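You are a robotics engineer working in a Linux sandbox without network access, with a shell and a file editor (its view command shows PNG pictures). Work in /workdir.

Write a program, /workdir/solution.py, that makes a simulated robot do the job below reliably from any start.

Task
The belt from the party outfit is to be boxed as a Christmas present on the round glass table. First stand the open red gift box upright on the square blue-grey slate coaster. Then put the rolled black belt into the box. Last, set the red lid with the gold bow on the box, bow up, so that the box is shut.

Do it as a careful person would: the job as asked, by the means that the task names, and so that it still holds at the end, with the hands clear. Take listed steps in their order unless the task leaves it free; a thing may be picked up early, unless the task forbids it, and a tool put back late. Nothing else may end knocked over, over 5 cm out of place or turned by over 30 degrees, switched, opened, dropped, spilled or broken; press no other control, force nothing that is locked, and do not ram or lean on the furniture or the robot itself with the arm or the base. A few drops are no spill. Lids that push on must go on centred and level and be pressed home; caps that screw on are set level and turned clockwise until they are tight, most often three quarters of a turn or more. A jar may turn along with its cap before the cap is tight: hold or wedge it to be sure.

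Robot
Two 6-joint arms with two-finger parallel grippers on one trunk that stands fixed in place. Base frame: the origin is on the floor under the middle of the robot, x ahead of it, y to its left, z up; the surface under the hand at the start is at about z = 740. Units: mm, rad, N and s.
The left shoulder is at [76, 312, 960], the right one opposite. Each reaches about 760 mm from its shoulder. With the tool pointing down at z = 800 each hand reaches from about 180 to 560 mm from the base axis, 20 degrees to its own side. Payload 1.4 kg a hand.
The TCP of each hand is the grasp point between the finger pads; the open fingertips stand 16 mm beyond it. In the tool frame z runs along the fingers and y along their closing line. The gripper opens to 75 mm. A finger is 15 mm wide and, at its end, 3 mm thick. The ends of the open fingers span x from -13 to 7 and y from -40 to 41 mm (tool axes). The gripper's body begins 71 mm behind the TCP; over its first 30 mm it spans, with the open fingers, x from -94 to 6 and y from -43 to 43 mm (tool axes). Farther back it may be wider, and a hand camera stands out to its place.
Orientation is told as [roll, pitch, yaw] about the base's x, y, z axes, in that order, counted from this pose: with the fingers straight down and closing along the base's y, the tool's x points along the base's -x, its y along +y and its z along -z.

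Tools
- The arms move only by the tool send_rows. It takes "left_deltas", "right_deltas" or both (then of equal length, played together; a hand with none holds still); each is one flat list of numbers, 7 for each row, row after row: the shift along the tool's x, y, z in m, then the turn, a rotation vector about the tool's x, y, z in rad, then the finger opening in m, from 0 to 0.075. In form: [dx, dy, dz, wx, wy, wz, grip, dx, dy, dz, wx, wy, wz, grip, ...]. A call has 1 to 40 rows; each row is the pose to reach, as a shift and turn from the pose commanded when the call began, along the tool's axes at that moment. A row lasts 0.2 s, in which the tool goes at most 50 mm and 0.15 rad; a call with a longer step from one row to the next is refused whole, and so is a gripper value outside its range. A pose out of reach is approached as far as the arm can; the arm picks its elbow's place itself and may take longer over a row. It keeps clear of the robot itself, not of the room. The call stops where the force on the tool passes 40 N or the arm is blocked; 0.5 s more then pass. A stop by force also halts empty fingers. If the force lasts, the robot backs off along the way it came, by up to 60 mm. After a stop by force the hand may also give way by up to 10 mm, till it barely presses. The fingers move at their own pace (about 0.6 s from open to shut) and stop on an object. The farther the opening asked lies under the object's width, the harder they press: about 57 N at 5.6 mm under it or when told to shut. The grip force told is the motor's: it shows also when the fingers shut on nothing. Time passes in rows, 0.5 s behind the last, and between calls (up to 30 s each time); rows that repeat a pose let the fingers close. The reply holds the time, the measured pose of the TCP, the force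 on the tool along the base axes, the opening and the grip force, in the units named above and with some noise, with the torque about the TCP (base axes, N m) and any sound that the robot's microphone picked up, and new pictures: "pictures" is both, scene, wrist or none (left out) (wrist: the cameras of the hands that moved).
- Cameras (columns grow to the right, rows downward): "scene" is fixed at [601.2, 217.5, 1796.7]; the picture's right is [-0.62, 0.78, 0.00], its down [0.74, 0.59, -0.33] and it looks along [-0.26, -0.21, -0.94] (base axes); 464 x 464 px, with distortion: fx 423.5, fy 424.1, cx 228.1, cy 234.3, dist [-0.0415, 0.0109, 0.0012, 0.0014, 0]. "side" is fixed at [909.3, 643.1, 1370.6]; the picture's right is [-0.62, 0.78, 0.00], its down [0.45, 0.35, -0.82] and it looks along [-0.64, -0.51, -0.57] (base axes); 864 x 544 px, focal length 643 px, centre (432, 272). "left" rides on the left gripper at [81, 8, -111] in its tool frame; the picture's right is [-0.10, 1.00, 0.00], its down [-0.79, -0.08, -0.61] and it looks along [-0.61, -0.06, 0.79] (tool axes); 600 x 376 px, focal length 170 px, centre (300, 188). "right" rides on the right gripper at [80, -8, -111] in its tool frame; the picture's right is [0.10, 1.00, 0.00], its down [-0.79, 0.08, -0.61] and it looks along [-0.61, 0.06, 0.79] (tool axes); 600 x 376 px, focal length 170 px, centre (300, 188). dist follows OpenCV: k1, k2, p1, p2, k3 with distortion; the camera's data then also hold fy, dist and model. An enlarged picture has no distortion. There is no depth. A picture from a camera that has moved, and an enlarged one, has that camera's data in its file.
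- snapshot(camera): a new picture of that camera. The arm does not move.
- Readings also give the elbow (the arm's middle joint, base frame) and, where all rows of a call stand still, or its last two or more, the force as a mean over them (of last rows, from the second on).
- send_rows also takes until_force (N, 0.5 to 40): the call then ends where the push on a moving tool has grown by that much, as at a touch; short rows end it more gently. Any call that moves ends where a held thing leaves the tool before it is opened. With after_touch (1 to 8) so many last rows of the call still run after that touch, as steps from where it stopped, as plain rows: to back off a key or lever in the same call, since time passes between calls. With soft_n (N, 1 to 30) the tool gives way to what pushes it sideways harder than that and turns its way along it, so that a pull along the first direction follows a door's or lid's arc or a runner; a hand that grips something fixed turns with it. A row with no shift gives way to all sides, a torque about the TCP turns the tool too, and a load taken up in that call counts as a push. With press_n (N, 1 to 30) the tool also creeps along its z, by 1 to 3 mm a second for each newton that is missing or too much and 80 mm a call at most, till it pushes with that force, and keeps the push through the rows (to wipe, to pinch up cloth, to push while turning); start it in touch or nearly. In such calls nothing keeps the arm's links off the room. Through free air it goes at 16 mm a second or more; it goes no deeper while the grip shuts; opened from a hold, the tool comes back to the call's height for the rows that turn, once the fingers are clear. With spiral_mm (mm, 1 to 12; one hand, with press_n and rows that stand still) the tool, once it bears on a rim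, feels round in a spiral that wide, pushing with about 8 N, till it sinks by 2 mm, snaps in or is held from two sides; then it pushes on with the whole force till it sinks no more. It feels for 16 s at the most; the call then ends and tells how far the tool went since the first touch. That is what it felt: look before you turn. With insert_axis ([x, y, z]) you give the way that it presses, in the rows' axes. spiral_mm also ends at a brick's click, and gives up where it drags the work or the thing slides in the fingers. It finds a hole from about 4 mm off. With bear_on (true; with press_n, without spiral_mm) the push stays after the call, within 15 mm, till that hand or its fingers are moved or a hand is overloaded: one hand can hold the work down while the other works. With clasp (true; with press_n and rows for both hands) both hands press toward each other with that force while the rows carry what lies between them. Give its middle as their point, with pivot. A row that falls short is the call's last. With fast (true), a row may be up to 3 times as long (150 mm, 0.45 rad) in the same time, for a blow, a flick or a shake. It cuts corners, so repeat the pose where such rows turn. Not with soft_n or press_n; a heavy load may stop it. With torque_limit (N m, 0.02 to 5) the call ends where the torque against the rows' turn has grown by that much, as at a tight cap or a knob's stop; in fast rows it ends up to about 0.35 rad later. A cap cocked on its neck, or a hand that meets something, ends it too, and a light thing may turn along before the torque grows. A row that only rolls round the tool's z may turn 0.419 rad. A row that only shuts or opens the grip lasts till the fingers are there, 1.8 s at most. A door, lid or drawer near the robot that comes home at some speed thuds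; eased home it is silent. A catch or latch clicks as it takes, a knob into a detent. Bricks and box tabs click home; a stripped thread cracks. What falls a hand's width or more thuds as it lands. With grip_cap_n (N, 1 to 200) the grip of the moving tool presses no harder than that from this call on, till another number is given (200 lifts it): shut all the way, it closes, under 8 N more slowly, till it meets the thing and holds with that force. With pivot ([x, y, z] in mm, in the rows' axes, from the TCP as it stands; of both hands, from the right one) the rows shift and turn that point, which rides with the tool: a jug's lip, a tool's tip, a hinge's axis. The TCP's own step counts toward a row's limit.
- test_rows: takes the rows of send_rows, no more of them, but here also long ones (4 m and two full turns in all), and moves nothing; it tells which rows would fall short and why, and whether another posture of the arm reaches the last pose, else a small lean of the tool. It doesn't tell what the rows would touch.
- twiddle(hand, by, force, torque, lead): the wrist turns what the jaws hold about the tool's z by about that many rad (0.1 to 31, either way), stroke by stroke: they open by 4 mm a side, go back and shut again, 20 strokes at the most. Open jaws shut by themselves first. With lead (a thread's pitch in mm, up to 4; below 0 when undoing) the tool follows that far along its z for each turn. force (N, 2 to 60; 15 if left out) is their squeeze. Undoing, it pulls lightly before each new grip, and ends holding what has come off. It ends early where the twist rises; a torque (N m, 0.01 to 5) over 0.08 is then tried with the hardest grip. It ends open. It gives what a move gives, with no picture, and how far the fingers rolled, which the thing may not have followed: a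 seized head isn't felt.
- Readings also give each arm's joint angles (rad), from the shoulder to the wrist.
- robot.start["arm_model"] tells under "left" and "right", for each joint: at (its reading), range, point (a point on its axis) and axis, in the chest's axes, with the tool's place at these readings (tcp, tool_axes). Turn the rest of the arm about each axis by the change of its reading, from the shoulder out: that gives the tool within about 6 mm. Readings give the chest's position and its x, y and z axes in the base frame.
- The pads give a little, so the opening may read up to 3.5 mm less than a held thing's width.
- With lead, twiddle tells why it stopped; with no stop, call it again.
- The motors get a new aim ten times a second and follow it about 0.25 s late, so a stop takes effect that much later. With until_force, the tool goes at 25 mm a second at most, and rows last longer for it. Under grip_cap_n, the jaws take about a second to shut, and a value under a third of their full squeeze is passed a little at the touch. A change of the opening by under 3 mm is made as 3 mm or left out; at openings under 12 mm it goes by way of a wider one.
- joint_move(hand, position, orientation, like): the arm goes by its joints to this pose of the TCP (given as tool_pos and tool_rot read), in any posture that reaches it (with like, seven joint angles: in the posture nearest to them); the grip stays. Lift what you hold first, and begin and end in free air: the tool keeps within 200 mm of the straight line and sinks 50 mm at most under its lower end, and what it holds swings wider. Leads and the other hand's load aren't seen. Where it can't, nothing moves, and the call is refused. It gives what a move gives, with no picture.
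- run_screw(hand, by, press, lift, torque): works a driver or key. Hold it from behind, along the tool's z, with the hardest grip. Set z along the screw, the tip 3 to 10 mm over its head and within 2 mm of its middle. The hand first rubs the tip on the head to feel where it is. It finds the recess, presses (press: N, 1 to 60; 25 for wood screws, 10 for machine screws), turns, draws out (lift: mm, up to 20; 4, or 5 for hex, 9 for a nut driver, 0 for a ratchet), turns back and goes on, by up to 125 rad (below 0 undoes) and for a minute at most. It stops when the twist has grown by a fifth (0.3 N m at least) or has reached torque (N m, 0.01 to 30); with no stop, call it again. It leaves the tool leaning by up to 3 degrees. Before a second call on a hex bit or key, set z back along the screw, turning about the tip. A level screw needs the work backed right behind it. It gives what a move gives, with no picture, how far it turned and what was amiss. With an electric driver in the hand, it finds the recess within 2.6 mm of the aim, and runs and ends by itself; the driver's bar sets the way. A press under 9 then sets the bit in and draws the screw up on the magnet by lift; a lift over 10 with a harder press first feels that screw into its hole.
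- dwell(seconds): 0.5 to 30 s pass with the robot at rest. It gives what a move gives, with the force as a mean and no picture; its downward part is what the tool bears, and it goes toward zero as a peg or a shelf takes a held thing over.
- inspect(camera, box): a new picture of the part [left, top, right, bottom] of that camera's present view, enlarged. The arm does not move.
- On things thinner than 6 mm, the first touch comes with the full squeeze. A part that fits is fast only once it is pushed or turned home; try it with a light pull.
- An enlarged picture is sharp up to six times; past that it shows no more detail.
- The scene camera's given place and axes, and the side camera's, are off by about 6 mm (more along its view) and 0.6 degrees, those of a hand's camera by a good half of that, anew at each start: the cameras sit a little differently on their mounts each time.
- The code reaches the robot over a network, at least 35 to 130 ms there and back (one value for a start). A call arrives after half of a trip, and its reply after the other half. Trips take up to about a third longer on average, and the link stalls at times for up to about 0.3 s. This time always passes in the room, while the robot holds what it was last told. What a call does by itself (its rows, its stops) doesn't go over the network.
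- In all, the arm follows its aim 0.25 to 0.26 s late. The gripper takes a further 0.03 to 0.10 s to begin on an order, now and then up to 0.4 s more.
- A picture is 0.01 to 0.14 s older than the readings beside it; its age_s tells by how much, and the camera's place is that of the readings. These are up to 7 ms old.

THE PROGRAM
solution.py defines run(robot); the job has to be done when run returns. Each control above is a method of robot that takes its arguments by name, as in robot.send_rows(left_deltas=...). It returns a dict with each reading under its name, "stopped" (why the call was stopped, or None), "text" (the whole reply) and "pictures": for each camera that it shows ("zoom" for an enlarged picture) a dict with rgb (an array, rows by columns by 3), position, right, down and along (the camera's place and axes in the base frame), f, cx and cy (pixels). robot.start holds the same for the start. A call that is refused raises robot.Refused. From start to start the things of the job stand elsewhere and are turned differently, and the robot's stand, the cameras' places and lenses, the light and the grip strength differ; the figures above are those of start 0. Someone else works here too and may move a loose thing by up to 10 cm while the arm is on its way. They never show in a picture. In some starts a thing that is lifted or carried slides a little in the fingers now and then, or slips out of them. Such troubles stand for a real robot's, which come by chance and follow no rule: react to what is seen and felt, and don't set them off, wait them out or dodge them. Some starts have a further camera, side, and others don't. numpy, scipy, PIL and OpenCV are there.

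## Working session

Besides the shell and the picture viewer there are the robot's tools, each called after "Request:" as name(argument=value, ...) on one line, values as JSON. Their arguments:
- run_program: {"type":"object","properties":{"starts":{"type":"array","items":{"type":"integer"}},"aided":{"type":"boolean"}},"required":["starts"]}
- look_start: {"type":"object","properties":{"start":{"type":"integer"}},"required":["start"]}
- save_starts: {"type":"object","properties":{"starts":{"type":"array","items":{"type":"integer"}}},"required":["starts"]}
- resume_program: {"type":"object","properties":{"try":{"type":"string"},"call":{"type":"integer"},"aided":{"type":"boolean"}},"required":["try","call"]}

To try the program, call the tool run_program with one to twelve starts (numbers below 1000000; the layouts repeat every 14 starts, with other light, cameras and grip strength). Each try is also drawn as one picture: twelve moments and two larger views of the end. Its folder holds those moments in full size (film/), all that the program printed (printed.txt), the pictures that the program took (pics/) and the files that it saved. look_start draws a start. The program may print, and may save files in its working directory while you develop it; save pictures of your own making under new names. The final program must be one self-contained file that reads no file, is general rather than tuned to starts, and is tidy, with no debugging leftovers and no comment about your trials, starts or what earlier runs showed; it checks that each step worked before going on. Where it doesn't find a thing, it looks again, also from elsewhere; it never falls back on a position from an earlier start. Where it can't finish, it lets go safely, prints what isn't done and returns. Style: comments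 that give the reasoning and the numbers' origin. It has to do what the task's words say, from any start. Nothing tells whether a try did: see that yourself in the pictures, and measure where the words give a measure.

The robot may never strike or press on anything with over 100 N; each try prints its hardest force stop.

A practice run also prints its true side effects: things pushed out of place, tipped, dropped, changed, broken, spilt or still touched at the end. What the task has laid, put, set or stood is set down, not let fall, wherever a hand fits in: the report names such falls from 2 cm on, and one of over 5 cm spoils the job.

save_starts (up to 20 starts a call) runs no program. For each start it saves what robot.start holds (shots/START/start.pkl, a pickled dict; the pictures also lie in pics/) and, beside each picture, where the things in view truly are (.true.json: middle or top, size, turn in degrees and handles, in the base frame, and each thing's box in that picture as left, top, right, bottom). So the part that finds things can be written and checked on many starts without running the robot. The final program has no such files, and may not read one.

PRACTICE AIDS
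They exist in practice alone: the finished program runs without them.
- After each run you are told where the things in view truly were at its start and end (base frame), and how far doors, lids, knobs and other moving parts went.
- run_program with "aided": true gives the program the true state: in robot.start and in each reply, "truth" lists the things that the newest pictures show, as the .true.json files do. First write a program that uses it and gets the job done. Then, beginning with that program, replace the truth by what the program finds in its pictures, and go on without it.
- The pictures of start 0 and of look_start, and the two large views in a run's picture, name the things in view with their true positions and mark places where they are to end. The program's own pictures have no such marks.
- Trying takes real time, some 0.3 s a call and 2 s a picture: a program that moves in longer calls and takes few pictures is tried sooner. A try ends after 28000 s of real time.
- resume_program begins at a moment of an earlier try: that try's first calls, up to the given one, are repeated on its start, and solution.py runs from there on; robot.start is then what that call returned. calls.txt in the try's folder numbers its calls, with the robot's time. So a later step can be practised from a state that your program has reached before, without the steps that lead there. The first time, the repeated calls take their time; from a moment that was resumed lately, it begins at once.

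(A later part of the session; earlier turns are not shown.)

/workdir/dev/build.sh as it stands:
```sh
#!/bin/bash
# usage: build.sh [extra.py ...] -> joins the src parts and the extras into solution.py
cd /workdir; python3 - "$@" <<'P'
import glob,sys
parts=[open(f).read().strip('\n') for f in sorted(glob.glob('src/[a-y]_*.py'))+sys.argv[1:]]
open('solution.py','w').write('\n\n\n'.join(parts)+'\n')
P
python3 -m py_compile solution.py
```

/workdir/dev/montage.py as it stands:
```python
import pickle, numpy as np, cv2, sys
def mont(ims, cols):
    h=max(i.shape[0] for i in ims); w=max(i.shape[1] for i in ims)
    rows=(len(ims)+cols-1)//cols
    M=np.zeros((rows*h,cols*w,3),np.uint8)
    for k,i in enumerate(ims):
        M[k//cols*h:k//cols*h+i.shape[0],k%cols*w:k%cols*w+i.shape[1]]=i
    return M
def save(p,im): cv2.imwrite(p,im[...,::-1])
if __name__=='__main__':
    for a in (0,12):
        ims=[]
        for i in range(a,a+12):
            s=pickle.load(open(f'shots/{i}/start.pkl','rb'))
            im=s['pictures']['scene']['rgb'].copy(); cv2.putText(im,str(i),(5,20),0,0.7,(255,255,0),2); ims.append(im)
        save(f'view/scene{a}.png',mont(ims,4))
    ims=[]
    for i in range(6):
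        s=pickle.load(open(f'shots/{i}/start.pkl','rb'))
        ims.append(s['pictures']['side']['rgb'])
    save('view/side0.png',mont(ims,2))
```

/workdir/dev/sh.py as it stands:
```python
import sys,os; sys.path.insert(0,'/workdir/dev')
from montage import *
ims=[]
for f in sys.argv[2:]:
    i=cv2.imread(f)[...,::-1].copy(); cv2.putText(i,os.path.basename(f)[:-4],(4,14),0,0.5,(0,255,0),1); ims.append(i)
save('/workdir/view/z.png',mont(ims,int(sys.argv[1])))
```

View /workdir/runs/035_start88/film.png

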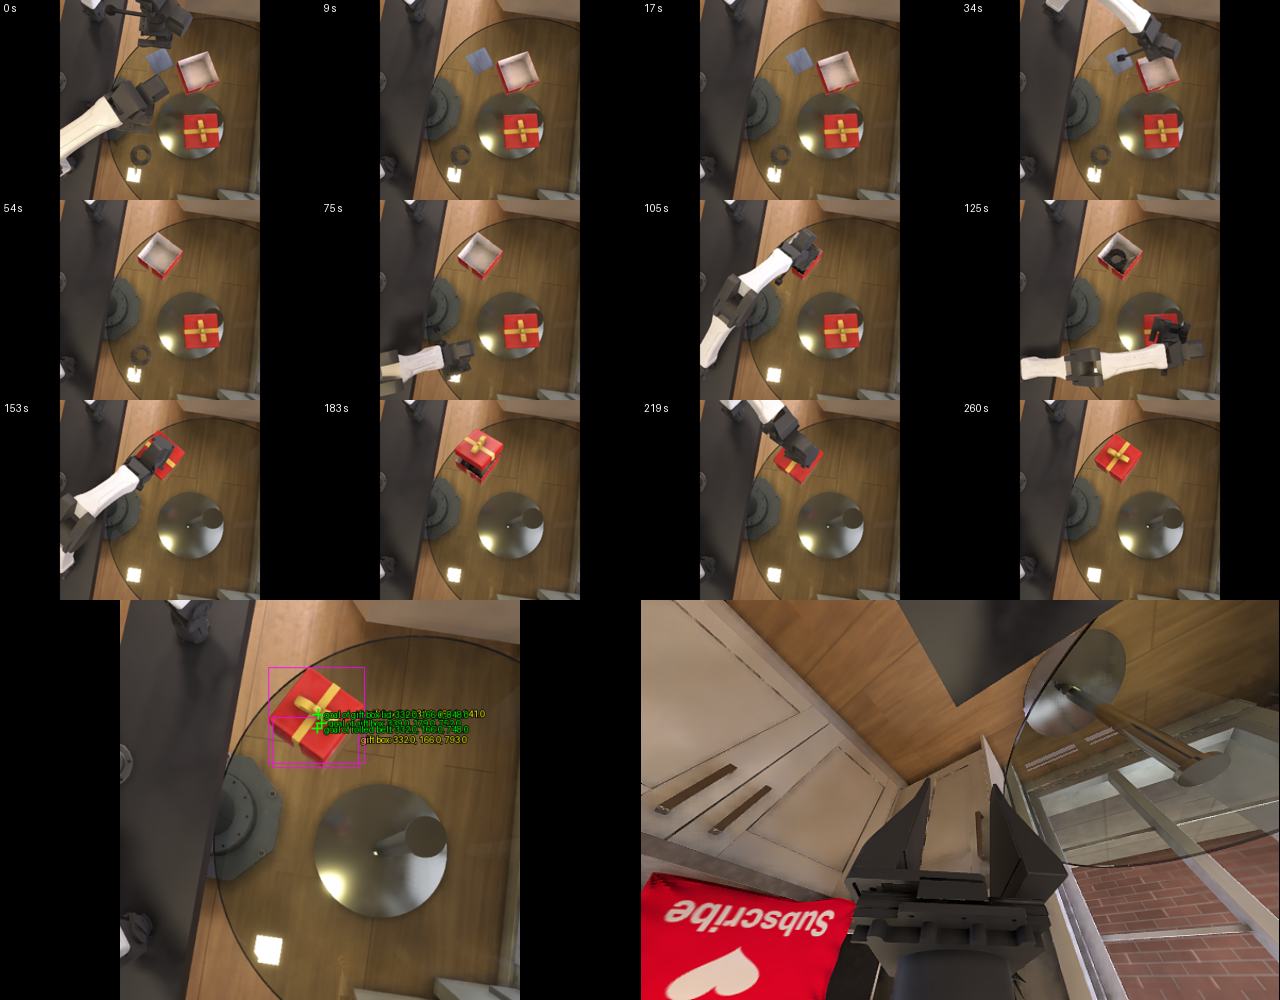

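```bash
cd /workdir && sed -n 95,192p runs/035_start88/calls.txt | tr '\n' ';'; echo; ls runs/035_start88/pics | grep png | tr '\n' ' '; echo; cat dev/replay.py; cat dev/m1.py
```

```text
95 117.2 s inspect;96 117.3 s inspect;97 117.5 s inspect;98 125.5 s send_rows;99 125.5 s snapshot;100 125.7 s inspect;101 128.4 s send_rows;102 128.4 s snapshot;103 128.6 s inspect;104 129.7 s send_rows;105 131.8 s send_rows;106 133.0 s send_rows;107 133.1 s inspect;108 135.2 s send_rows;109 135.2 s inspect;110 142.1 s send_rows;111 142.2 s inspect;112 142.5 s inspect;113 142.5 s inspect;114 144.3 s send_rows;115 145.1 s send_rows;116 145.8 s send_rows;117 146.6 s send_rows;118 146.6 s inspect;119 146.7 s inspect;120 148.1 s send_rows;121 149.0 s send_rows;122 149.1 s inspect;123 149.1 s inspect;124 152.6 s send_rows;125 154.5 s send_rows;126 159.3 s send_rows;127 161.2 s send_rows;128 163.2 s send_rows;129 163.2 s inspect;130 167.2 s send_rows;131 167.3 s inspect;132 167.5 s inspect;133 167.6 s inspect;134 171.2 s send_rows;135 172.1 s joint_move;136 173.0 s send_rows;137 175.0 s send_rows;138 175.0 s snapshot;139 176.3 s send_rows;140 182.7 s send_rows;141 182.8 s inspect;142 189.6 s send_rows;143 189.7 s snapshot;144 189.8 s inspect;145 189.9 s snapshot;146 190.1 s inspect;147 195.5 s send_rows;148 198.8 s send_rows;149 198.9 s snapshot;150 199.0 s inspect;151 200.8 s send_rows;152 200.8 s snapshot;153 201.0 s inspect;154 202.0 s send_rows;155 204.0 s send_rows;156 205.1 s send_rows;157 205.2 s inspect;158 206.8 s send_rows;159 206.8 s inspect;160 215.5 s send_rows;161 217.2 s send_rows;162 217.3 s inspect;163 217.4 s inspect;164 217.4 s inspect;165 218.8 s send_rows;166 219.5 s send_rows;167 220.5 s send_rows;168 221.2 s send_rows;169 221.3 s inspect;170 221.3 s inspect;171 222.5 s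 send_rows;172 223.5 s send_rows;173 224.2 s send_rows;174 225.2 s send_rows;175 225.2 s inspect;176 225.3 s inspect;177 228.6 s send_rows;178 230.2 s send_rows;179 234.9 s send_rows;180 236.7 s send_rows;181 238.4 s send_rows;182 238.5 s inspect;183 239.5 s send_rows;184 241.4 s send_rows;185 241.5 s snapshot;186 242.5 s send_rows;187 245.9 s send_rows;188 245.9 s inspect;189 253.6 s send_rows;190 253.7 s snapshot;191 253.8 s inspect;192 260.1 s send_rows;
000_left.png 000_right.png 000_scene.png 000_side.png 005_zoom.png 007_zoom.png 008_scene.png 009_zoom.png 010_scene.png 011_zoom.png 012_scene.png 013_zoom.png 014_scene.png 015_zoom.png 016_zoom.png 017_zoom.png 019_zoom.png 020_zoom.png 023_left.png 024_zoom.png 026_left.png 027_zoom.png 034_zoom.png 037_zoom.png 038_zoom.png 041_zoom.png 042_zoom.png 043_zoom.png 048_zoom.png 049_zoom.png 054_left.png 058_zoom.png 059_zoom.png 060_zoom.png 063_right.png 064_zoom.png 067_right.png 068_zoom.png 070_right.png 071_zoom.png 078_zoom.png 080_zoom.png 084_zoom.png 085_right.png 086_zoom.png 092_zoom.png 093_right.png 094_zoom.png 100_zoom.png 101_right.png 102_zoom.png 107_right.png 111_zoom.png 112_zoom.png 114_zoom.png 117_right.png 118_zoom.png 120_right.png 121_zoom.png 126_zoom.png 128_zoom.png 131_zoom.png 132_zoom.png 133_zoom.png 138_zoom.png 139_zoom.png 142_zoom.png 143_zoom.png 151_zoom.png 153_zoom.png 154_zoom.png 155_zoom.png 161_right.png 165_zoom.png 167_left.png 168_zoom.png 169_left.png 170_zoom.png 174_left.png 175_zoom.png 177_left.png 178_zoom.png 182_zoom.png 185_zoom.png 188_zoom.png 189_zoom.png 190_zoom.png 196_zoom.png 197_zoom.png 202_zoom.png 203_zoom.png 210_zoom.png 213_left.png 216_zoom.png 219_right.png 220_zoom.png 
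# replay.py RUN main.py [stop_n] : runs src + spy + main on the recorded replies; overlays go to /tmp/replay
exec(open('/workdir/dev/lib.py').read())
class Done(BaseException): pass
class Replay:
    class Refused(Exception): pass
    def __init__(s,run,stop=10**9):
        s.dir=glob.glob(f'/workdir/runs/{run}'+('' if run.endswith('/') else '*'))[0]; s.rec=[]; s.stop=stop
        f=open(s.dir+'/replies.pkl','rb')
        try:
            while True: s.rec.append(pickle.load(f))
        except EOFError: pass
        s.files=iter(sorted(f for f in glob.glob(s.dir+'/pics/*.png') if not os.path.basename(f).startswith('000')))
        s.i=0; s.start=s.get(0)
    def get(s,i):
        r=s.rec[i][2]
        for c,p in r['pictures'].items(): p['rgb']=cv2.imread(next(s.files) if i else f"{s.dir}/pics/000_{c}.png")[...,::-1].copy()
        return r
    def __getattr__(s,k):
        def g(**kw):
            MOVE=('send_rows','joint_move')
            if k in MOVE and s.i+1<len(s.rec) and s.rec[s.i+1][0] not in MOVE: return s.moved
            while k not in MOVE and s.i+1<len(s.rec) and s.rec[s.i+1][0] in MOVE:
                s.i+=1; s.moved=s.rec[s.i][2]
                for h in HANDS:
                    h.note(s.moved)
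                    if h.load: h.load.T=h.T@h.hold
            s.i+=1
            if s.i<len(s.rec) and s.rec[s.i][0] in MOVE: s.moved=s.rec[s.i][2]; return s.moved
            if s.i>=len(s.rec) or s.i>s.stop: raise Done()
            if s.rec[s.i][0]!=k: print('DIVERGED at',s.i,k,'recorded',s.rec[s.i][0]); raise Done()
            return s.get(s.i)
        return g
HANDS=[]; _hi=Hand.__init__
def _hinit(s,*a): _hi(s,*a); HANDS.append(s)
Hand.__init__=_hinit
exec(open('/workdir/dev/spy.py').read())
if __name__=='__main__' and sys.argv[0].endswith('replay.py'):
    exec(open(sys.argv[2]).read())
    _d=os.environ.get('RDIR','/tmp/replay'); os.makedirs(_d,exist_ok=True); os.chdir(_d); os.system('rm -f *.jpg')
    try: run(Replay(sys.argv[1],*map(int,sys.argv[3:])))
    except Done: pass
_run=run
def run(robot):
    import contextlib
    with contextlib.redirect_stdout(open('log.txt','w',buffering=1)): _run(spied(robot))
    print(''.join(l[:130].rstrip()+'\n' for l in open('log.txt') if l.startswith(('Setback','GAVE','   !!','Not','Done'))))
```

```bash
cd /workdir/runs/035_start88/pics; python3 /workdir/dev/sh.py 4 128_zoom.png 131_zoom.png 132_zoom.png 133_zoom.png 138_zoom.png 139_zoom.png 142_zoom.png 143_zoom.png 151_zoom.png 153_zoom.png 154_zoom.png 155_zoom.png; cat 151_zoom.json | head -c 600; cat /workdir/dev/spy.py
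```

```text
{"position": [285.7, 60.9, 907.4], "right": [-0.9208, 0.3898, -0.0069], "down": [0.0631, 0.1665, 0.984], "along": [0.3847, 0.9057, -0.178], "f": 234.0, "cx": 297.9, "cy": 258.1, "age_s": 0.139}
import time as _time, traceback as _tb
np.set_printoptions(precision=1,suppress=True,linewidth=190)
NAMES={'gift box':'box','gift box lid':'lid','slate coaster':'coaster','rolled belt':'belt'}
class Spy:
    def __init__(s,robot):
        s._r=robot; s.start=robot.start; s.Refused=robot.Refused; s.truth={}; s.n=0; s.last=None; s._take(robot.start); s._f=None if type(robot).__name__=='Replay' else open('replies.pkl','wb'); s._rec('start',{},robot.start)
    def _rec(s,k,kw,r):
        if s._f:
            import pickle; q=dict(r); q['pictures']={c:{a:b for a,b in p.items() if a!='rgb'} for c,p in r.get('pictures',{}).items()}; pickle.dump((k,kw,q),s._f); s._f.flush()
    def _take(s,r):
        for t in r.get('truth') or []:
            if 'centre' in t and t['name'] in NAMES:
                k=NAMES[t['name']]; o=s.truth.get(k); s.truth[k]=t
                held=[h.load.kind for h in ALLHANDS if h.load]
                if o and k not in held and (np.linalg.norm(np.subtract(o['centre'],t['centre']))>25 or abs(o['tilt']-t['tilt'])>15): print('   !! moved',s.n,k,o['centre'],t['centre'],'yaw',o['yaw'],t['yaw'],'tilt',t['tilt'],[np.round(h.T[:3,3]).tolist() for h in ALLHANDS])
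    def __getattr__(s,k):
        f=getattr(s._r,k)
        def g(**kw):
            r=f(**kw); s.n+=1; s._take(r); s._rec(k,kw,r)
            if k=='send_rows':
                s.last=r
                if r['stopped'] or 'out of reach' in r['text'] or 'sound' in r['text'].lower() or 'thud' in r['text']: print('   !!',s.n,r['stopped'],[l for l in r['text'].split('\n') if not l.startswith(('left_','right_','chest','time'))])
            return r
        return g
SPY=None
ALLHANDS=[]; _hi0=Hand.__init__
def _hinit0(s,*a): _hi0(s,*a); ALLHANDS.append(s)
Hand.__init__=_hinit0
def _draw(view,things,tag):
    im=view.rgb.copy(); im[view.blind>0,2]=im[view.blind>0,2]*.7+60
    im=im.astype(np.uint8).copy()
    for t in things:
        for p in [p for e in edge_samples(view,t,things) for p in e[2]]: cv2.circle(im,(int((p[0]-.5)*16),int((p[1]-.5)*16)),10,(0,255,0) if t.kind!='lid' else (0,255,255),-1,cv2.LINE_AA,4)
    cv2.putText(im,tag,(4,30),0,0.5,(255,255,0),1)
    cv2.imwrite(f'o{getattr(view,"n",SPY.n):03d}.jpg',im[...,::-1],[cv2.IMWRITE_JPEG_QUALITY,88])
_pic=Room.picture
def _picture(s,*a,**k):
    v=_pic(s,*a,**k); v.n=SPY.n; return v
Room.picture=_picture
_fit=fit; LAST={}
def fit(views,things,loose,reaches):
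    _fit(views,things,loose,reaches)
    LAST['s']=' '.join(f"{t.kind[:3]}:"+'/'.join(f"{t.found[v]}of{t.due[v]}" for v in views) for t in things if sum(t.due.values())>0)
    for v in views: _draw(v,things,_tb.extract_stack()[-2].name)
def _ps(T): return f"{T[:3,3]} y{yaw_of(T)/DEG:.1f} t{tilt_of(T)/DEG:.1f}"
def _tr(kind):
    t=SPY.truth.get(kind); return f"true {t['centre']} y{t['yaw']} t{t['tilt']} foot {t['foot_top_z'][0]}" if t else ''
def _wrap(cls,name,after):
    f=getattr(cls,name)
    def g(s,*a,**k):
        pre=[(x.T.copy(),x.hold) for x in a if isinstance(x,Hand)]
        try: r=f(s,*a,**k)
        except Setback as e: print(f'{SPY.n:3d} {name} SETBACK {e} | {LAST.get("s")}'); raise
        o=after(s,r,a,pre)
        if o: print(f'{SPY.n:3d} {name} {o}')
        return r
    setattr(cls,name,g)
def _E(h,pre): return f"{h.name[0]} dE {h.T[:3,3]-pre[0][0][:3,3]} {gap(h.T,pre[0][0])[1]/DEG:.1f} E {h.T[:3,3]-h.read[:3,3]} {turn_vector(inv(h.read)@h.T)/DEG} | {LAST['s']}"
_wrap(Room,'examine',lambda s,r,a,p:f"{a[0]} {a[2]} {_ps(r[0].T) if r else 'no '+_ps(a[1])} | {f'{r[0].seen(r[1]):.2f} of {r[0].due[r[1]]}' if r else LAST.get('s')}")
_wrap(Room,'find',lambda s,r,a,p:f"{a[0]} {_ps(s.things[a[0]].T)} {_tr(a[0])}")
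_wrap(Room,'survey',lambda s,r,a,p:f"{LAST['s']}\n"+'\n'.join(f"      {k} {_ps(t.T)} {_tr(k)}" for k,t in s.things.items()))
_wrap(Room,'sight',lambda s,r,a,p:_E(a[0],p))
_wrap(Room,'watch_load',lambda s,r,a,p:_E(a[0],p)+f"\n      load {_ps(a[0].load.T)} {_tr(a[0].load.kind)}"+(f" | box {_ps(a[1].T)} {_tr('box')} | rel {_ps(inv(a[1].T)@a[0].load.T)}" if len(a)>1 else ''))
_wrap(Room,'check_load',lambda s,r,a,p:f"d {(inv(p[0][1])@a[0].hold)[:3,3]} {turn_vector(inv(p[0][1])@a[0].hold)/DEG} w{a[0].width} | {LAST['s']} {_ps(a[0].load.T)} {_tr(a[0].load.kind)}")
_wrap(Room,'check_mount',lambda s,r,a,p:f"{a[0].name} {a[0].mount[:3,3]-[80.5,8*a[0].side,-111]} | {LAST['s']}")
def _mv(s,m,a,p):
    if m is None: return f"{a[0].kind} NONE"
    T=a[0].T@m.take; return f"{a[0].kind} {m.hand.name} c{m.cost:.1f} pitch {np.arccos(-T[2,2])/DEG:.0f} m{m.hand.margin(T):.2f}/{m.hand.margin(m.seat@m.hold):.2f} skew {gap(m.take,m.hold)[1]/DEG:.0f} seat {_ps(m.seat)}"
_wrap(Job,'choose',_mv)
_wrap(Room,'track',lambda s,r,a,p:'' if _tb.extract_stack()[-3].name=='check_load' else f"{r} {a[1].kind} {_ps(a[1].T)} {_tr(a[1].kind)} | {LAST['s']}")
_wrap(Job,'look_at_lid',lambda s,r,a,p:f"rel {_ps(inv(s.things['box'].T)@s.things['lid'].T)} | {LAST['s']} {_tr('lid')}")
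_wrap(Room,'gone',lambda s,r,a,p:f"{r} | {LAST['s']}")
_wrap(Hand,'grip',lambda s,r,a,p:f"{s.name[0]} to {a[0]} w{s.width} z{s.T[2,3]:.1f}")
_wrap(Hand,'go',lambda s,r,a,p:f"{s.name[0]} err {s.T[:3,3]-a[-1][:3,3]} {gap(s.T,a[-1])[1]/DEG:.1f} F{s.force}" if VERBOSE else '')
_note=Hand.note
def _n(s,r): _note(s,r); s.force=np.array(r[s.name+'_ft_force'])
Hand.note=_n
VERBOSE=True
def spied(robot):
    global SPY
    SPY=Spy(robot); return SPY
```

View /workdir/view/z.png

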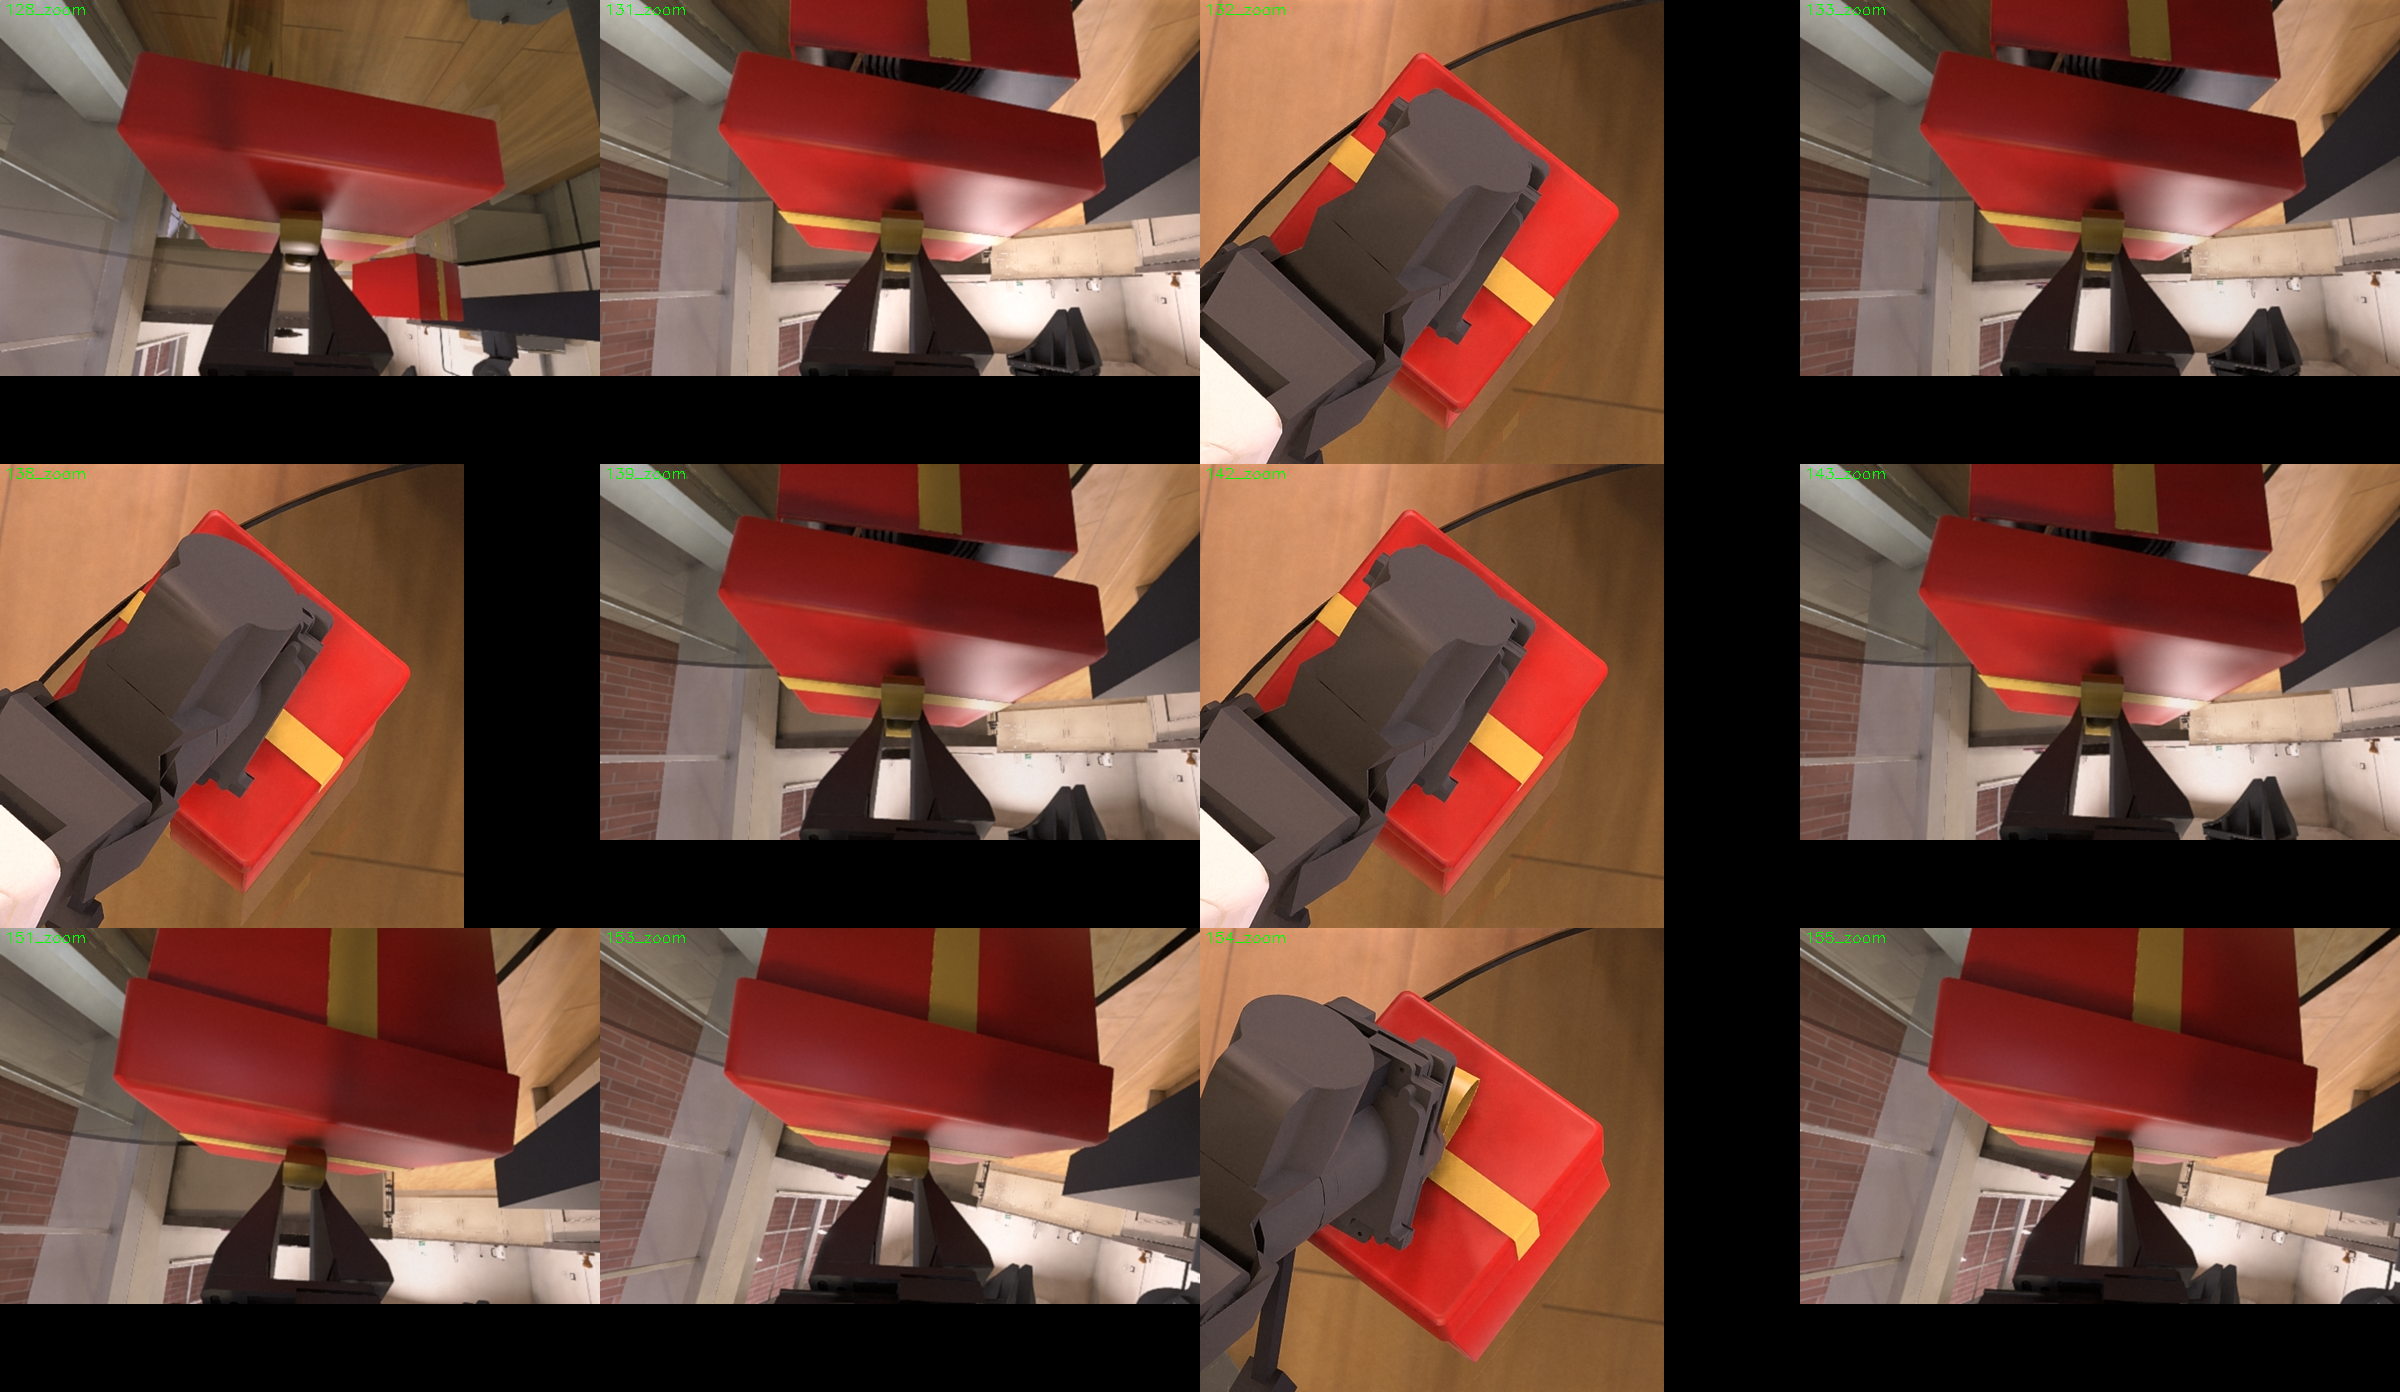

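```bash
cd /workdir && cp solution.py dev/final_035.py && rm -rf dev/src_034 && mkdir dev/src_035 && cp src/*.py dev/src_035/ && dev/build.sh dev/spy.py dev/m1.py
```

```text
(no output)
```

Request:
run_program(starts=[88,78], aided=true)

```text
start 88: the program ran to its end; ended at 187 s after 139 calls; force stops 0; side effects: none; picture: runs/036_start88/film.png
truly, at the start (base frame, mm): gift box middle [500.0, 133.0, 788.0], turned -152.0 degrees; slate coaster middle [339.0, 179.0, 742.0], turned 36.0 degrees; rolled belt middle [319.0, -250.0, 759.0], turned -101.0 degrees; gift box top [500.0, 133.0, 744.0], turned -152.0 degrees; gift box lid middle [554.0, -98.0, 766.0], turned 101.0 degrees
truly, at the end (base frame, mm): gift box middle [339.0, 182.0, 793.0], turned 150.0 degrees; slate coaster middle [339.0, 179.0, 742.0], turned 36.0 degrees; rolled belt middle [342.0, 182.0, 767.0], turned 9.0 degrees; gift box top [339.0, 182.0, 748.0], turned 150.0 degrees; gift box lid middle [340.0, 182.0, 841.0], turned 60.0 degrees
Done: the belt is in the shut box, which stands on the coaster.

start 78: the program ran to its end; ended at 228 s after 163 calls; force stops 0; side effects: none; picture: runs/036_start78/film.png
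truly, at the start (base frame, mm): gift box middle [682.0, 201.0, 788.0], turned -56.0 degrees; slate coaster middle [383.0, 243.0, 742.0], turned 55.0 degrees; rolled belt middle [427.0, -121.0, 759.0], turned -125.0 degrees; gift box top [682.0, 201.0, 744.0], turned -56.0 degrees; gift box lid middle [654.0, -1.0, 766.0], turned -172.0 degrees
truly, at the end (base frame, mm): gift box middle [382.0, 241.0, 793.0], turned -120.0 degrees; slate coaster middle [383.0, 243.0, 742.0], turned 55.0 degrees; rolled belt middle [386.0, 236.0, 767.0], turned -83.0 degrees; gift box top [382.0, 241.0, 748.0], turned -120.0 degrees; gift box lid middle [383.0, 242.0, 841.0], turned -120.0 degrees
Done: the belt is in the shut box, which stands on the coaster.
```

```bash
cd /workdir && cat > solution.py <<'E'
def run(robot):
    r=robot.snapshot(camera='scene')
    for k in ('right_tool_pos','right_tool_rot','right_ft_force','right_grip_width','right_joint angles'): print(k,r[k])
    for t in r.get('truth') or []:
        if 'centre' in t: print(t['name'],t['centre'],'yaw',t['yaw'],'tilt',t['tilt'],t['foot_top_z'])
    robot.inspect(camera='side',box=[250,100,650,400])
    robot.snapshot(camera='side'); robot.snapshot(camera='right')
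E
```

```text
(no output)
```

Request:
resume_program(try="035_start88", call=123, aided=true)

```text
start 88: the program crashed; ended at 149 s after 1 calls; force stops 0; side effects: gift box lid is still touched; picture: runs/037_start88/film.png
truly, at the start (base frame, mm): gift box middle [500.0, 133.0, 788.0], turned -152.0 degrees; slate coaster middle [339.0, 179.0, 742.0], turned 36.0 degrees; rolled belt middle [319.0, -250.0, 759.0], turned -101.0 degrees; gift box top [500.0, 133.0, 744.0], turned -152.0 degrees; gift box lid middle [554.0, -98.0, 766.0], turned 101.0 degrees
truly, at the end (base frame, mm): gift box middle [338.0, 180.0, 793.0], turned 150.0 degrees; slate coaster middle [339.0, 179.0, 742.0], turned 36.0 degrees; rolled belt middle [343.0, 180.0, 767.0], turned 10.0 degrees; gift box top [338.0, 180.0, 748.0], turned 150.0 degrees; gift box lid middle [340.0, 170.0, 892.0], turned 60.0 degrees
Traceback (most recent call last):
  File "solution.py", line 3, in run
    for k in ('right_tool_pos','right_tool_rot','right_ft_force','right_grip_width','right_joint angles'): print(k,r[k])
                                                                                                                   ~^^^
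KeyError: 'right_tool_pos'
```

Request:
resume_program(try="035_start88", call=125, aided=true)

```text
start 88: the program crashed; ended at 155 s after 1 calls; force stops 0; side effects: gift box lid is still touched; picture: runs/038_start88/film.png
truly, at the start (base frame, mm): gift box middle [500.0, 133.0, 788.0], turned -152.0 degrees; slate coaster middle [339.0, 179.0, 742.0], turned 36.0 degrees; rolled belt middle [319.0, -250.0, 759.0], turned -101.0 degrees; gift box top [500.0, 133.0, 744.0], turned -152.0 degrees; gift box lid middle [554.0, -98.0, 766.0], turned 101.0 degrees
truly, at the end (base frame, mm): gift box middle [338.0, 181.0, 793.0], turned 149.0 degrees; rolled belt middle [343.0, 181.0, 767.0], turned 9.0 degrees; gift box lid middle [343.0, 175.0, 868.0], turned 57.0 degrees
Traceback (most recent call last):
  File "solution.py", line 3, in run
    for k in ('right_tool_pos','right_tool_rot','right_ft_force','right_grip_width','right_joint angles'): print(k,r[k])
                                                                                                                   ~^^^
KeyError: 'right_tool_pos'
```

Request:
resume_program(try="035_start88", call=129, aided=true)

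```text
start 88: the program crashed; ended at 163 s after 1 calls; force stops 0; side effects: gift box lid is still touched; picture: runs/039_start88/film.png
truly, at the start (base frame, mm): gift box middle [500.0, 133.0, 788.0], turned -152.0 degrees; slate coaster middle [339.0, 179.0, 742.0], turned 36.0 degrees; rolled belt middle [319.0, -250.0, 759.0], turned -101.0 degrees; gift box top [500.0, 133.0, 744.0], turned -152.0 degrees; gift box lid middle [554.0, -98.0, 766.0], turned 101.0 degrees
truly, at the end (base frame, mm): gift box middle [339.0, 186.0, 793.0], turned 148.0 degrees; rolled belt middle [342.0, 186.0, 768.0], turned 8.0 degrees; gift box top [338.0, 186.0, 749.0], turned 148.0 degrees; gift box lid middle [342.0, 190.0, 852.0], turned 58.0 degrees
Traceback (most recent call last):
  File "solution.py", line 3, in run
    for k in ('right_tool_pos','right_tool_rot','right_ft_force','right_grip_width','right_joint angles'): print(k,r[k])
                                                                                                                   ~^^^
KeyError: 'right_tool_pos'
```

Request:
resume_program(try="035_start88", call=133, aided=true)

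```text
start 88: the program crashed; ended at 168 s after 1 calls; force stops 0; side effects: gift box lid is still touched; picture: runs/040_start88/film.png
truly, at the start (base frame, mm): gift box middle [500.0, 133.0, 788.0], turned -152.0 degrees; slate coaster middle [339.0, 179.0, 742.0], turned 36.0 degrees; rolled belt middle [319.0, -250.0, 759.0], turned -101.0 degrees; gift box top [500.0, 133.0, 744.0], turned -152.0 degrees; gift box lid middle [554.0, -98.0, 766.0], turned 101.0 degrees
truly, at the end (base frame, mm): gift box middle [332.0, 163.0, 793.0], turned 152.0 degrees; gift box lid middle [325.0, 166.0, 878.0], turned 59.0 degrees
Traceback (most recent call last):
  File "solution.py", line 3, in run
    for k in ('right_tool_pos','right_tool_rot','right_ft_force','right_grip_width','right_joint angles'): print(k,r[k])
                                                                                                                   ~^^^
KeyError: 'right_tool_pos'
```

```bash
cd /workdir && cat > solution.py <<'E'
def run(robot):
    r=robot.dwell(seconds=0.5)
    for k in ('right_tool_pos','right_tool_rot','right_ft_force','right_grip_width','right_joint angles'): print(k,r.get(k))
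    r=robot.snapshot(camera='right')
    for t in r.get('truth') or []:
        if 'centre' in t: print({k:v for k,v in t.items() if k not in ('box','handles')})
    robot.snapshot(camera='side')
    robot.inspect(camera='side',box=[330,150,630,400])
E
```

```text
(no output)
```

Request:
resume_program(try="035_start88", call=123, aided=true)

```text
start 88: the program ran to its end; ended at 150 s after 4 calls; force stops 0; side effects: gift box lid is still touched; picture: runs/041_start88/film.png
truly, at the start (base frame, mm): gift box middle [500.0, 133.0, 788.0], turned -152.0 degrees; slate coaster middle [339.0, 179.0, 742.0], turned 36.0 degrees; rolled belt middle [319.0, -250.0, 759.0], turned -101.0 degrees; gift box top [500.0, 133.0, 744.0], turned -152.0 degrees; gift box lid middle [554.0, -98.0, 766.0], turned 101.0 degrees
truly, at the end (base frame, mm): gift box middle [338.0, 180.0, 793.0], turned 150.0 degrees; rolled belt middle [343.0, 180.0, 767.0], turned 10.0 degrees; gift box lid middle [340.0, 170.0, 892.0], turned 60.0 degrees
right_tool_pos [337.1, 160.2, 917.7]
right_tool_rot [0.225, -0.792, 0.948]
right_ft_force [-0.9, 0.9, -0.6]
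right_grip_width 17.0
right_joint angles [0.962, 0.541, 0.0, 1.557, 0.248, 1.356, 0.01]
{'name': 'gift box', 'centre': [338.0, 180.0, 793.0], 'size': [131.0, 131.0, 97.0], 'yaw': 150.0, 'tilt': 0, 'foot_top_z': [744.0, 841.0]}
{'name': 'rolled belt', 'centre': [343.0, 180.0, 767.0], 'size': [124.0, 86.0, 38.0], 'yaw': 10.0, 'tilt': 1, 'foot_top_z': [747.0, 787.0]}
{'name': 'gift box lid', 'centre': [340.0, 170.0, 892.0], 'size': [139.0, 139.0, 52.0], 'yaw': 60.0, 'tilt': 8, 'foot_top_z': [852.0, 931.0]}
```

Request:
resume_program(try="035_start88", call=124, aided=true)

```text
start 88: the program ran to its end; ended at 154 s after 4 calls; force stops 0; side effects: gift box lid is still touched; picture: runs/042_start88/film.png
truly, at the start (base frame, mm): gift box middle [500.0, 133.0, 788.0], turned -152.0 degrees; slate coaster middle [339.0, 179.0, 742.0], turned 36.0 degrees; rolled belt middle [319.0, -250.0, 759.0], turned -101.0 degrees; gift box top [500.0, 133.0, 744.0], turned -152.0 degrees; gift box lid middle [554.0, -98.0, 766.0], turned 101.0 degrees
truly, at the end (base frame, mm): gift box middle [338.0, 180.0, 793.0], turned 150.0 degrees; rolled belt middle [343.0, 180.0, 767.0], turned 10.0 degrees; gift box lid middle [341.0, 166.0, 868.0], turned 57.0 degrees
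right_tool_pos [337.9, 156.8, 893.6]
right_tool_rot [0.22, -0.782, 0.948]
right_ft_force [-1.3, 0.5, 1.1]
right_grip_width 16.8
right_joint angles [0.958, 0.569, 0.0, 1.609, 0.18, 1.358, 0.009]
{'name': 'gift box', 'centre': [338.0, 180.0, 793.0], 'size': [131.0, 131.0, 97.0], 'yaw': 150.0, 'tilt': 0, 'foot_top_z': [744.0, 841.0]}
{'name': 'rolled belt', 'centre': [343.0, 180.0, 767.0], 'size': [124.0, 86.0, 38.0], 'yaw': 10.0, 'tilt': 1, 'foot_top_z': [747.0, 787.0]}
{'name': 'gift box lid', 'centre': [341.0, 166.0, 868.0], 'size': [139.0, 139.0, 52.0], 'yaw': 57.0, 'tilt': 8, 'foot_top_z': [829.0, 907.0]}
```

Request:
resume_program(try="035_start88", call=125, aided=true)

```text
start 88: the program ran to its end; ended at 156 s after 4 calls; force stops 0; side effects: gift box lid is still touched; picture: runs/043_start88/film.png
truly, at the start (base frame, mm): gift box middle [500.0, 133.0, 788.0], turned -152.0 degrees; slate coaster middle [339.0, 179.0, 742.0], turned 36.0 degrees; rolled belt middle [319.0, -250.0, 759.0], turned -101.0 degrees; gift box top [500.0, 133.0, 744.0], turned -152.0 degrees; gift box lid middle [554.0, -98.0, 766.0], turned 101.0 degrees
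truly, at the end (base frame, mm): gift box middle [338.0, 181.0, 793.0], turned 149.0 degrees; rolled belt middle [343.0, 181.0, 767.0], turned 9.0 degrees; gift box lid middle [343.0, 175.0, 868.0], turned 57.0 degrees
right_tool_pos [337.1, 167.6, 893.7]
right_tool_rot [0.21, -0.78, 0.958]
right_ft_force [-3.2, -5.1, -0.1]
right_grip_width 16.8
right_joint angles [0.976, 0.6, 0.0, 1.557, 0.202, 1.374, 0.012]
{'name': 'gift box', 'centre': [338.0, 181.0, 793.0], 'size': [131.0, 131.0, 97.0], 'yaw': 149.0, 'tilt': 0, 'foot_top_z': [744.0, 842.0]}
{'name': 'rolled belt', 'centre': [343.0, 181.0, 767.0], 'size': [124.0, 86.0, 38.0], 'yaw': 9.0, 'tilt': 1, 'foot_top_z': [747.0, 787.0]}
{'name': 'gift box lid', 'centre': [343.0, 175.0, 868.0], 'size': [139.0, 139.0, 52.0], 'yaw': 57.0, 'tilt': 7, 'foot_top_z': [830.0, 906.0]}
```

Request:
resume_program(try="035_start88", call=126, aided=true)

```text
start 88: the program ran to its end; ended at 160 s after 4 calls; force stops 0; side effects: gift box lid is still touched; picture: runs/044_start88/film.png
truly, at the start (base frame, mm): gift box middle [500.0, 133.0, 788.0], turned -152.0 degrees; slate coaster middle [339.0, 179.0, 742.0], turned 36.0 degrees; rolled belt middle [319.0, -250.0, 759.0], turned -101.0 degrees; gift box top [500.0, 133.0, 744.0], turned -152.0 degrees; gift box lid middle [554.0, -98.0, 766.0], turned 101.0 degrees
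truly, at the end (base frame, mm): gift box middle [337.0, 185.0, 794.0], turned 147.0 degrees; rolled belt middle [341.0, 184.0, 768.0], turned 7.0 degrees; gift box lid middle [339.0, 186.0, 864.0], turned 57.0 degrees
right_tool_pos [332.2, 181.5, 890.5]
right_tool_rot [0.08, -0.695, 1.049]
right_ft_force [-2.0, -7.9, 3.4]
right_grip_width 17.0
right_joint angles [1.03, 0.693, 0.0, 1.36, 0.396, 1.48, -0.014]
{'name': 'gift box', 'centre': [337.0, 185.0, 794.0], 'size': [131.0, 131.0, 97.0], 'yaw': 147.0, 'tilt': 1, 'foot_top_z': [744.0, 844.0]}
{'name': 'rolled belt', 'centre': [342.0, 184.0, 768.0], 'size': [124.0, 86.0, 38.0], 'yaw': 7.0, 'tilt': 2, 'foot_top_z': [747.0, 789.0]}
{'name': 'gift box lid', 'centre': [339.0, 186.0, 864.0], 'size': [139.0, 139.0, 52.0], 'yaw': 57.0, 'tilt': 2, 'foot_top_z': [835.0, 893.0]}
```

Request:
resume_program(try="035_start88", call=129, aided=true)

```text
start 88: the program ran to its end; ended at 164 s after 4 calls; force stops 0; side effects: gift box lid is still touched; picture: runs/045_start88/film.png
truly, at the start (base frame, mm): gift box middle [500.0, 133.0, 788.0], turned -152.0 degrees; slate coaster middle [339.0, 179.0, 742.0], turned 36.0 degrees; rolled belt middle [319.0, -250.0, 759.0], turned -101.0 degrees; gift box top [500.0, 133.0, 744.0], turned -152.0 degrees; gift box lid middle [554.0, -98.0, 766.0], turned 101.0 degrees
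truly, at the end (base frame, mm): gift box middle [339.0, 187.0, 794.0], turned 148.0 degrees; gift box lid middle [342.0, 190.0, 851.0], turned 58.0 degrees
right_tool_pos [338.5, 185.8, 877.2]
right_tool_rot [0.065, -0.735, 1.063]
right_ft_force [-0.6, -0.8, 5.3]
right_grip_width 16.8
right_joint angles [1.026, 0.709, 0.0, 1.407, 0.293, 1.482, -0.028]
{'name': 'gift box', 'centre': [339.0, 187.0, 794.0], 'size': [131.0, 131.0, 97.0], 'yaw': 148.0, 'tilt': 1, 'foot_top_z': [743.0, 844.0]}
{'name': 'gift box lid', 'centre': [342.0, 190.0, 851.0], 'size': [139.0, 139.0, 52.0], 'yaw': 58.0, 'tilt': 10, 'foot_top_z': [813.0, 889.0]}
```

Request:
resume_program(try="035_start88", call=133, aided=true)

```text
start 88: the program ran to its end; ended at 169 s after 4 calls; force stops 0; side effects: gift box lid is still touched; picture: runs/046_start88/film.png
truly, at the start (base frame, mm): gift box middle [500.0, 133.0, 788.0], turned -152.0 degrees; slate coaster middle [339.0, 179.0, 742.0], turned 36.0 degrees; rolled belt middle [319.0, -250.0, 759.0], turned -101.0 degrees; gift box top [500.0, 133.0, 744.0], turned -152.0 degrees; gift box lid middle [554.0, -98.0, 766.0], turned 101.0 degrees
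truly, at the end (base frame, mm): gift box middle [332.0, 163.0, 793.0], turned 152.0 degrees; slate coaster middle [339.0, 179.0, 742.0], turned 36.0 degrees; rolled belt middle [335.0, 163.0, 767.0], turned 12.0 degrees; gift box lid middle [327.0, 170.0, 883.0], turned 60.0 degrees
right_tool_pos [317.3, 164.5, 909.4]
right_tool_rot [-0.2, -0.936, 1.293]
right_ft_force [3.3, 4.0, -3.2]
right_grip_width 16.8
right_joint angles [1.086, 0.454, 0.0, 1.82, -0.082, 1.602, -0.124]
{'name': 'gift box', 'centre': [332.0, 163.0, 793.0], 'size': [131.0, 131.0, 97.0], 'yaw': 152.0, 'tilt': 0, 'foot_top_z': [744.0, 841.0]}
{'name': 'rolled belt', 'centre': [335.0, 163.0, 767.0], 'size': [124.0, 86.0, 38.0], 'yaw': 12.0, 'tilt': 1, 'foot_top_z': [747.0, 787.0]}
{'name': 'gift box lid', 'centre': [327.0, 170.0, 883.0], 'size': [139.0, 139.0, 52.0], 'yaw': 60.0, 'tilt': 9, 'foot_top_z': [843.0, 922.0]}
```

```bash
cd /workdir && cp dev/final_035.py solution.py; ls runs/041_start88/pics; python3 dev/sh.py 4 $(for r in 041 042 043 044 045 046; do ls runs/${r}_start88/pics/*_right.png | tail -1; ls runs/${r}_start88/pics/*_zoom.png | tail -1; done)
```

```text
146_zoom.json
146_zoom.png
148_right.json
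148_right.png
149_side.json
149_side.png
150_zoom.json
150_zoom.png
```

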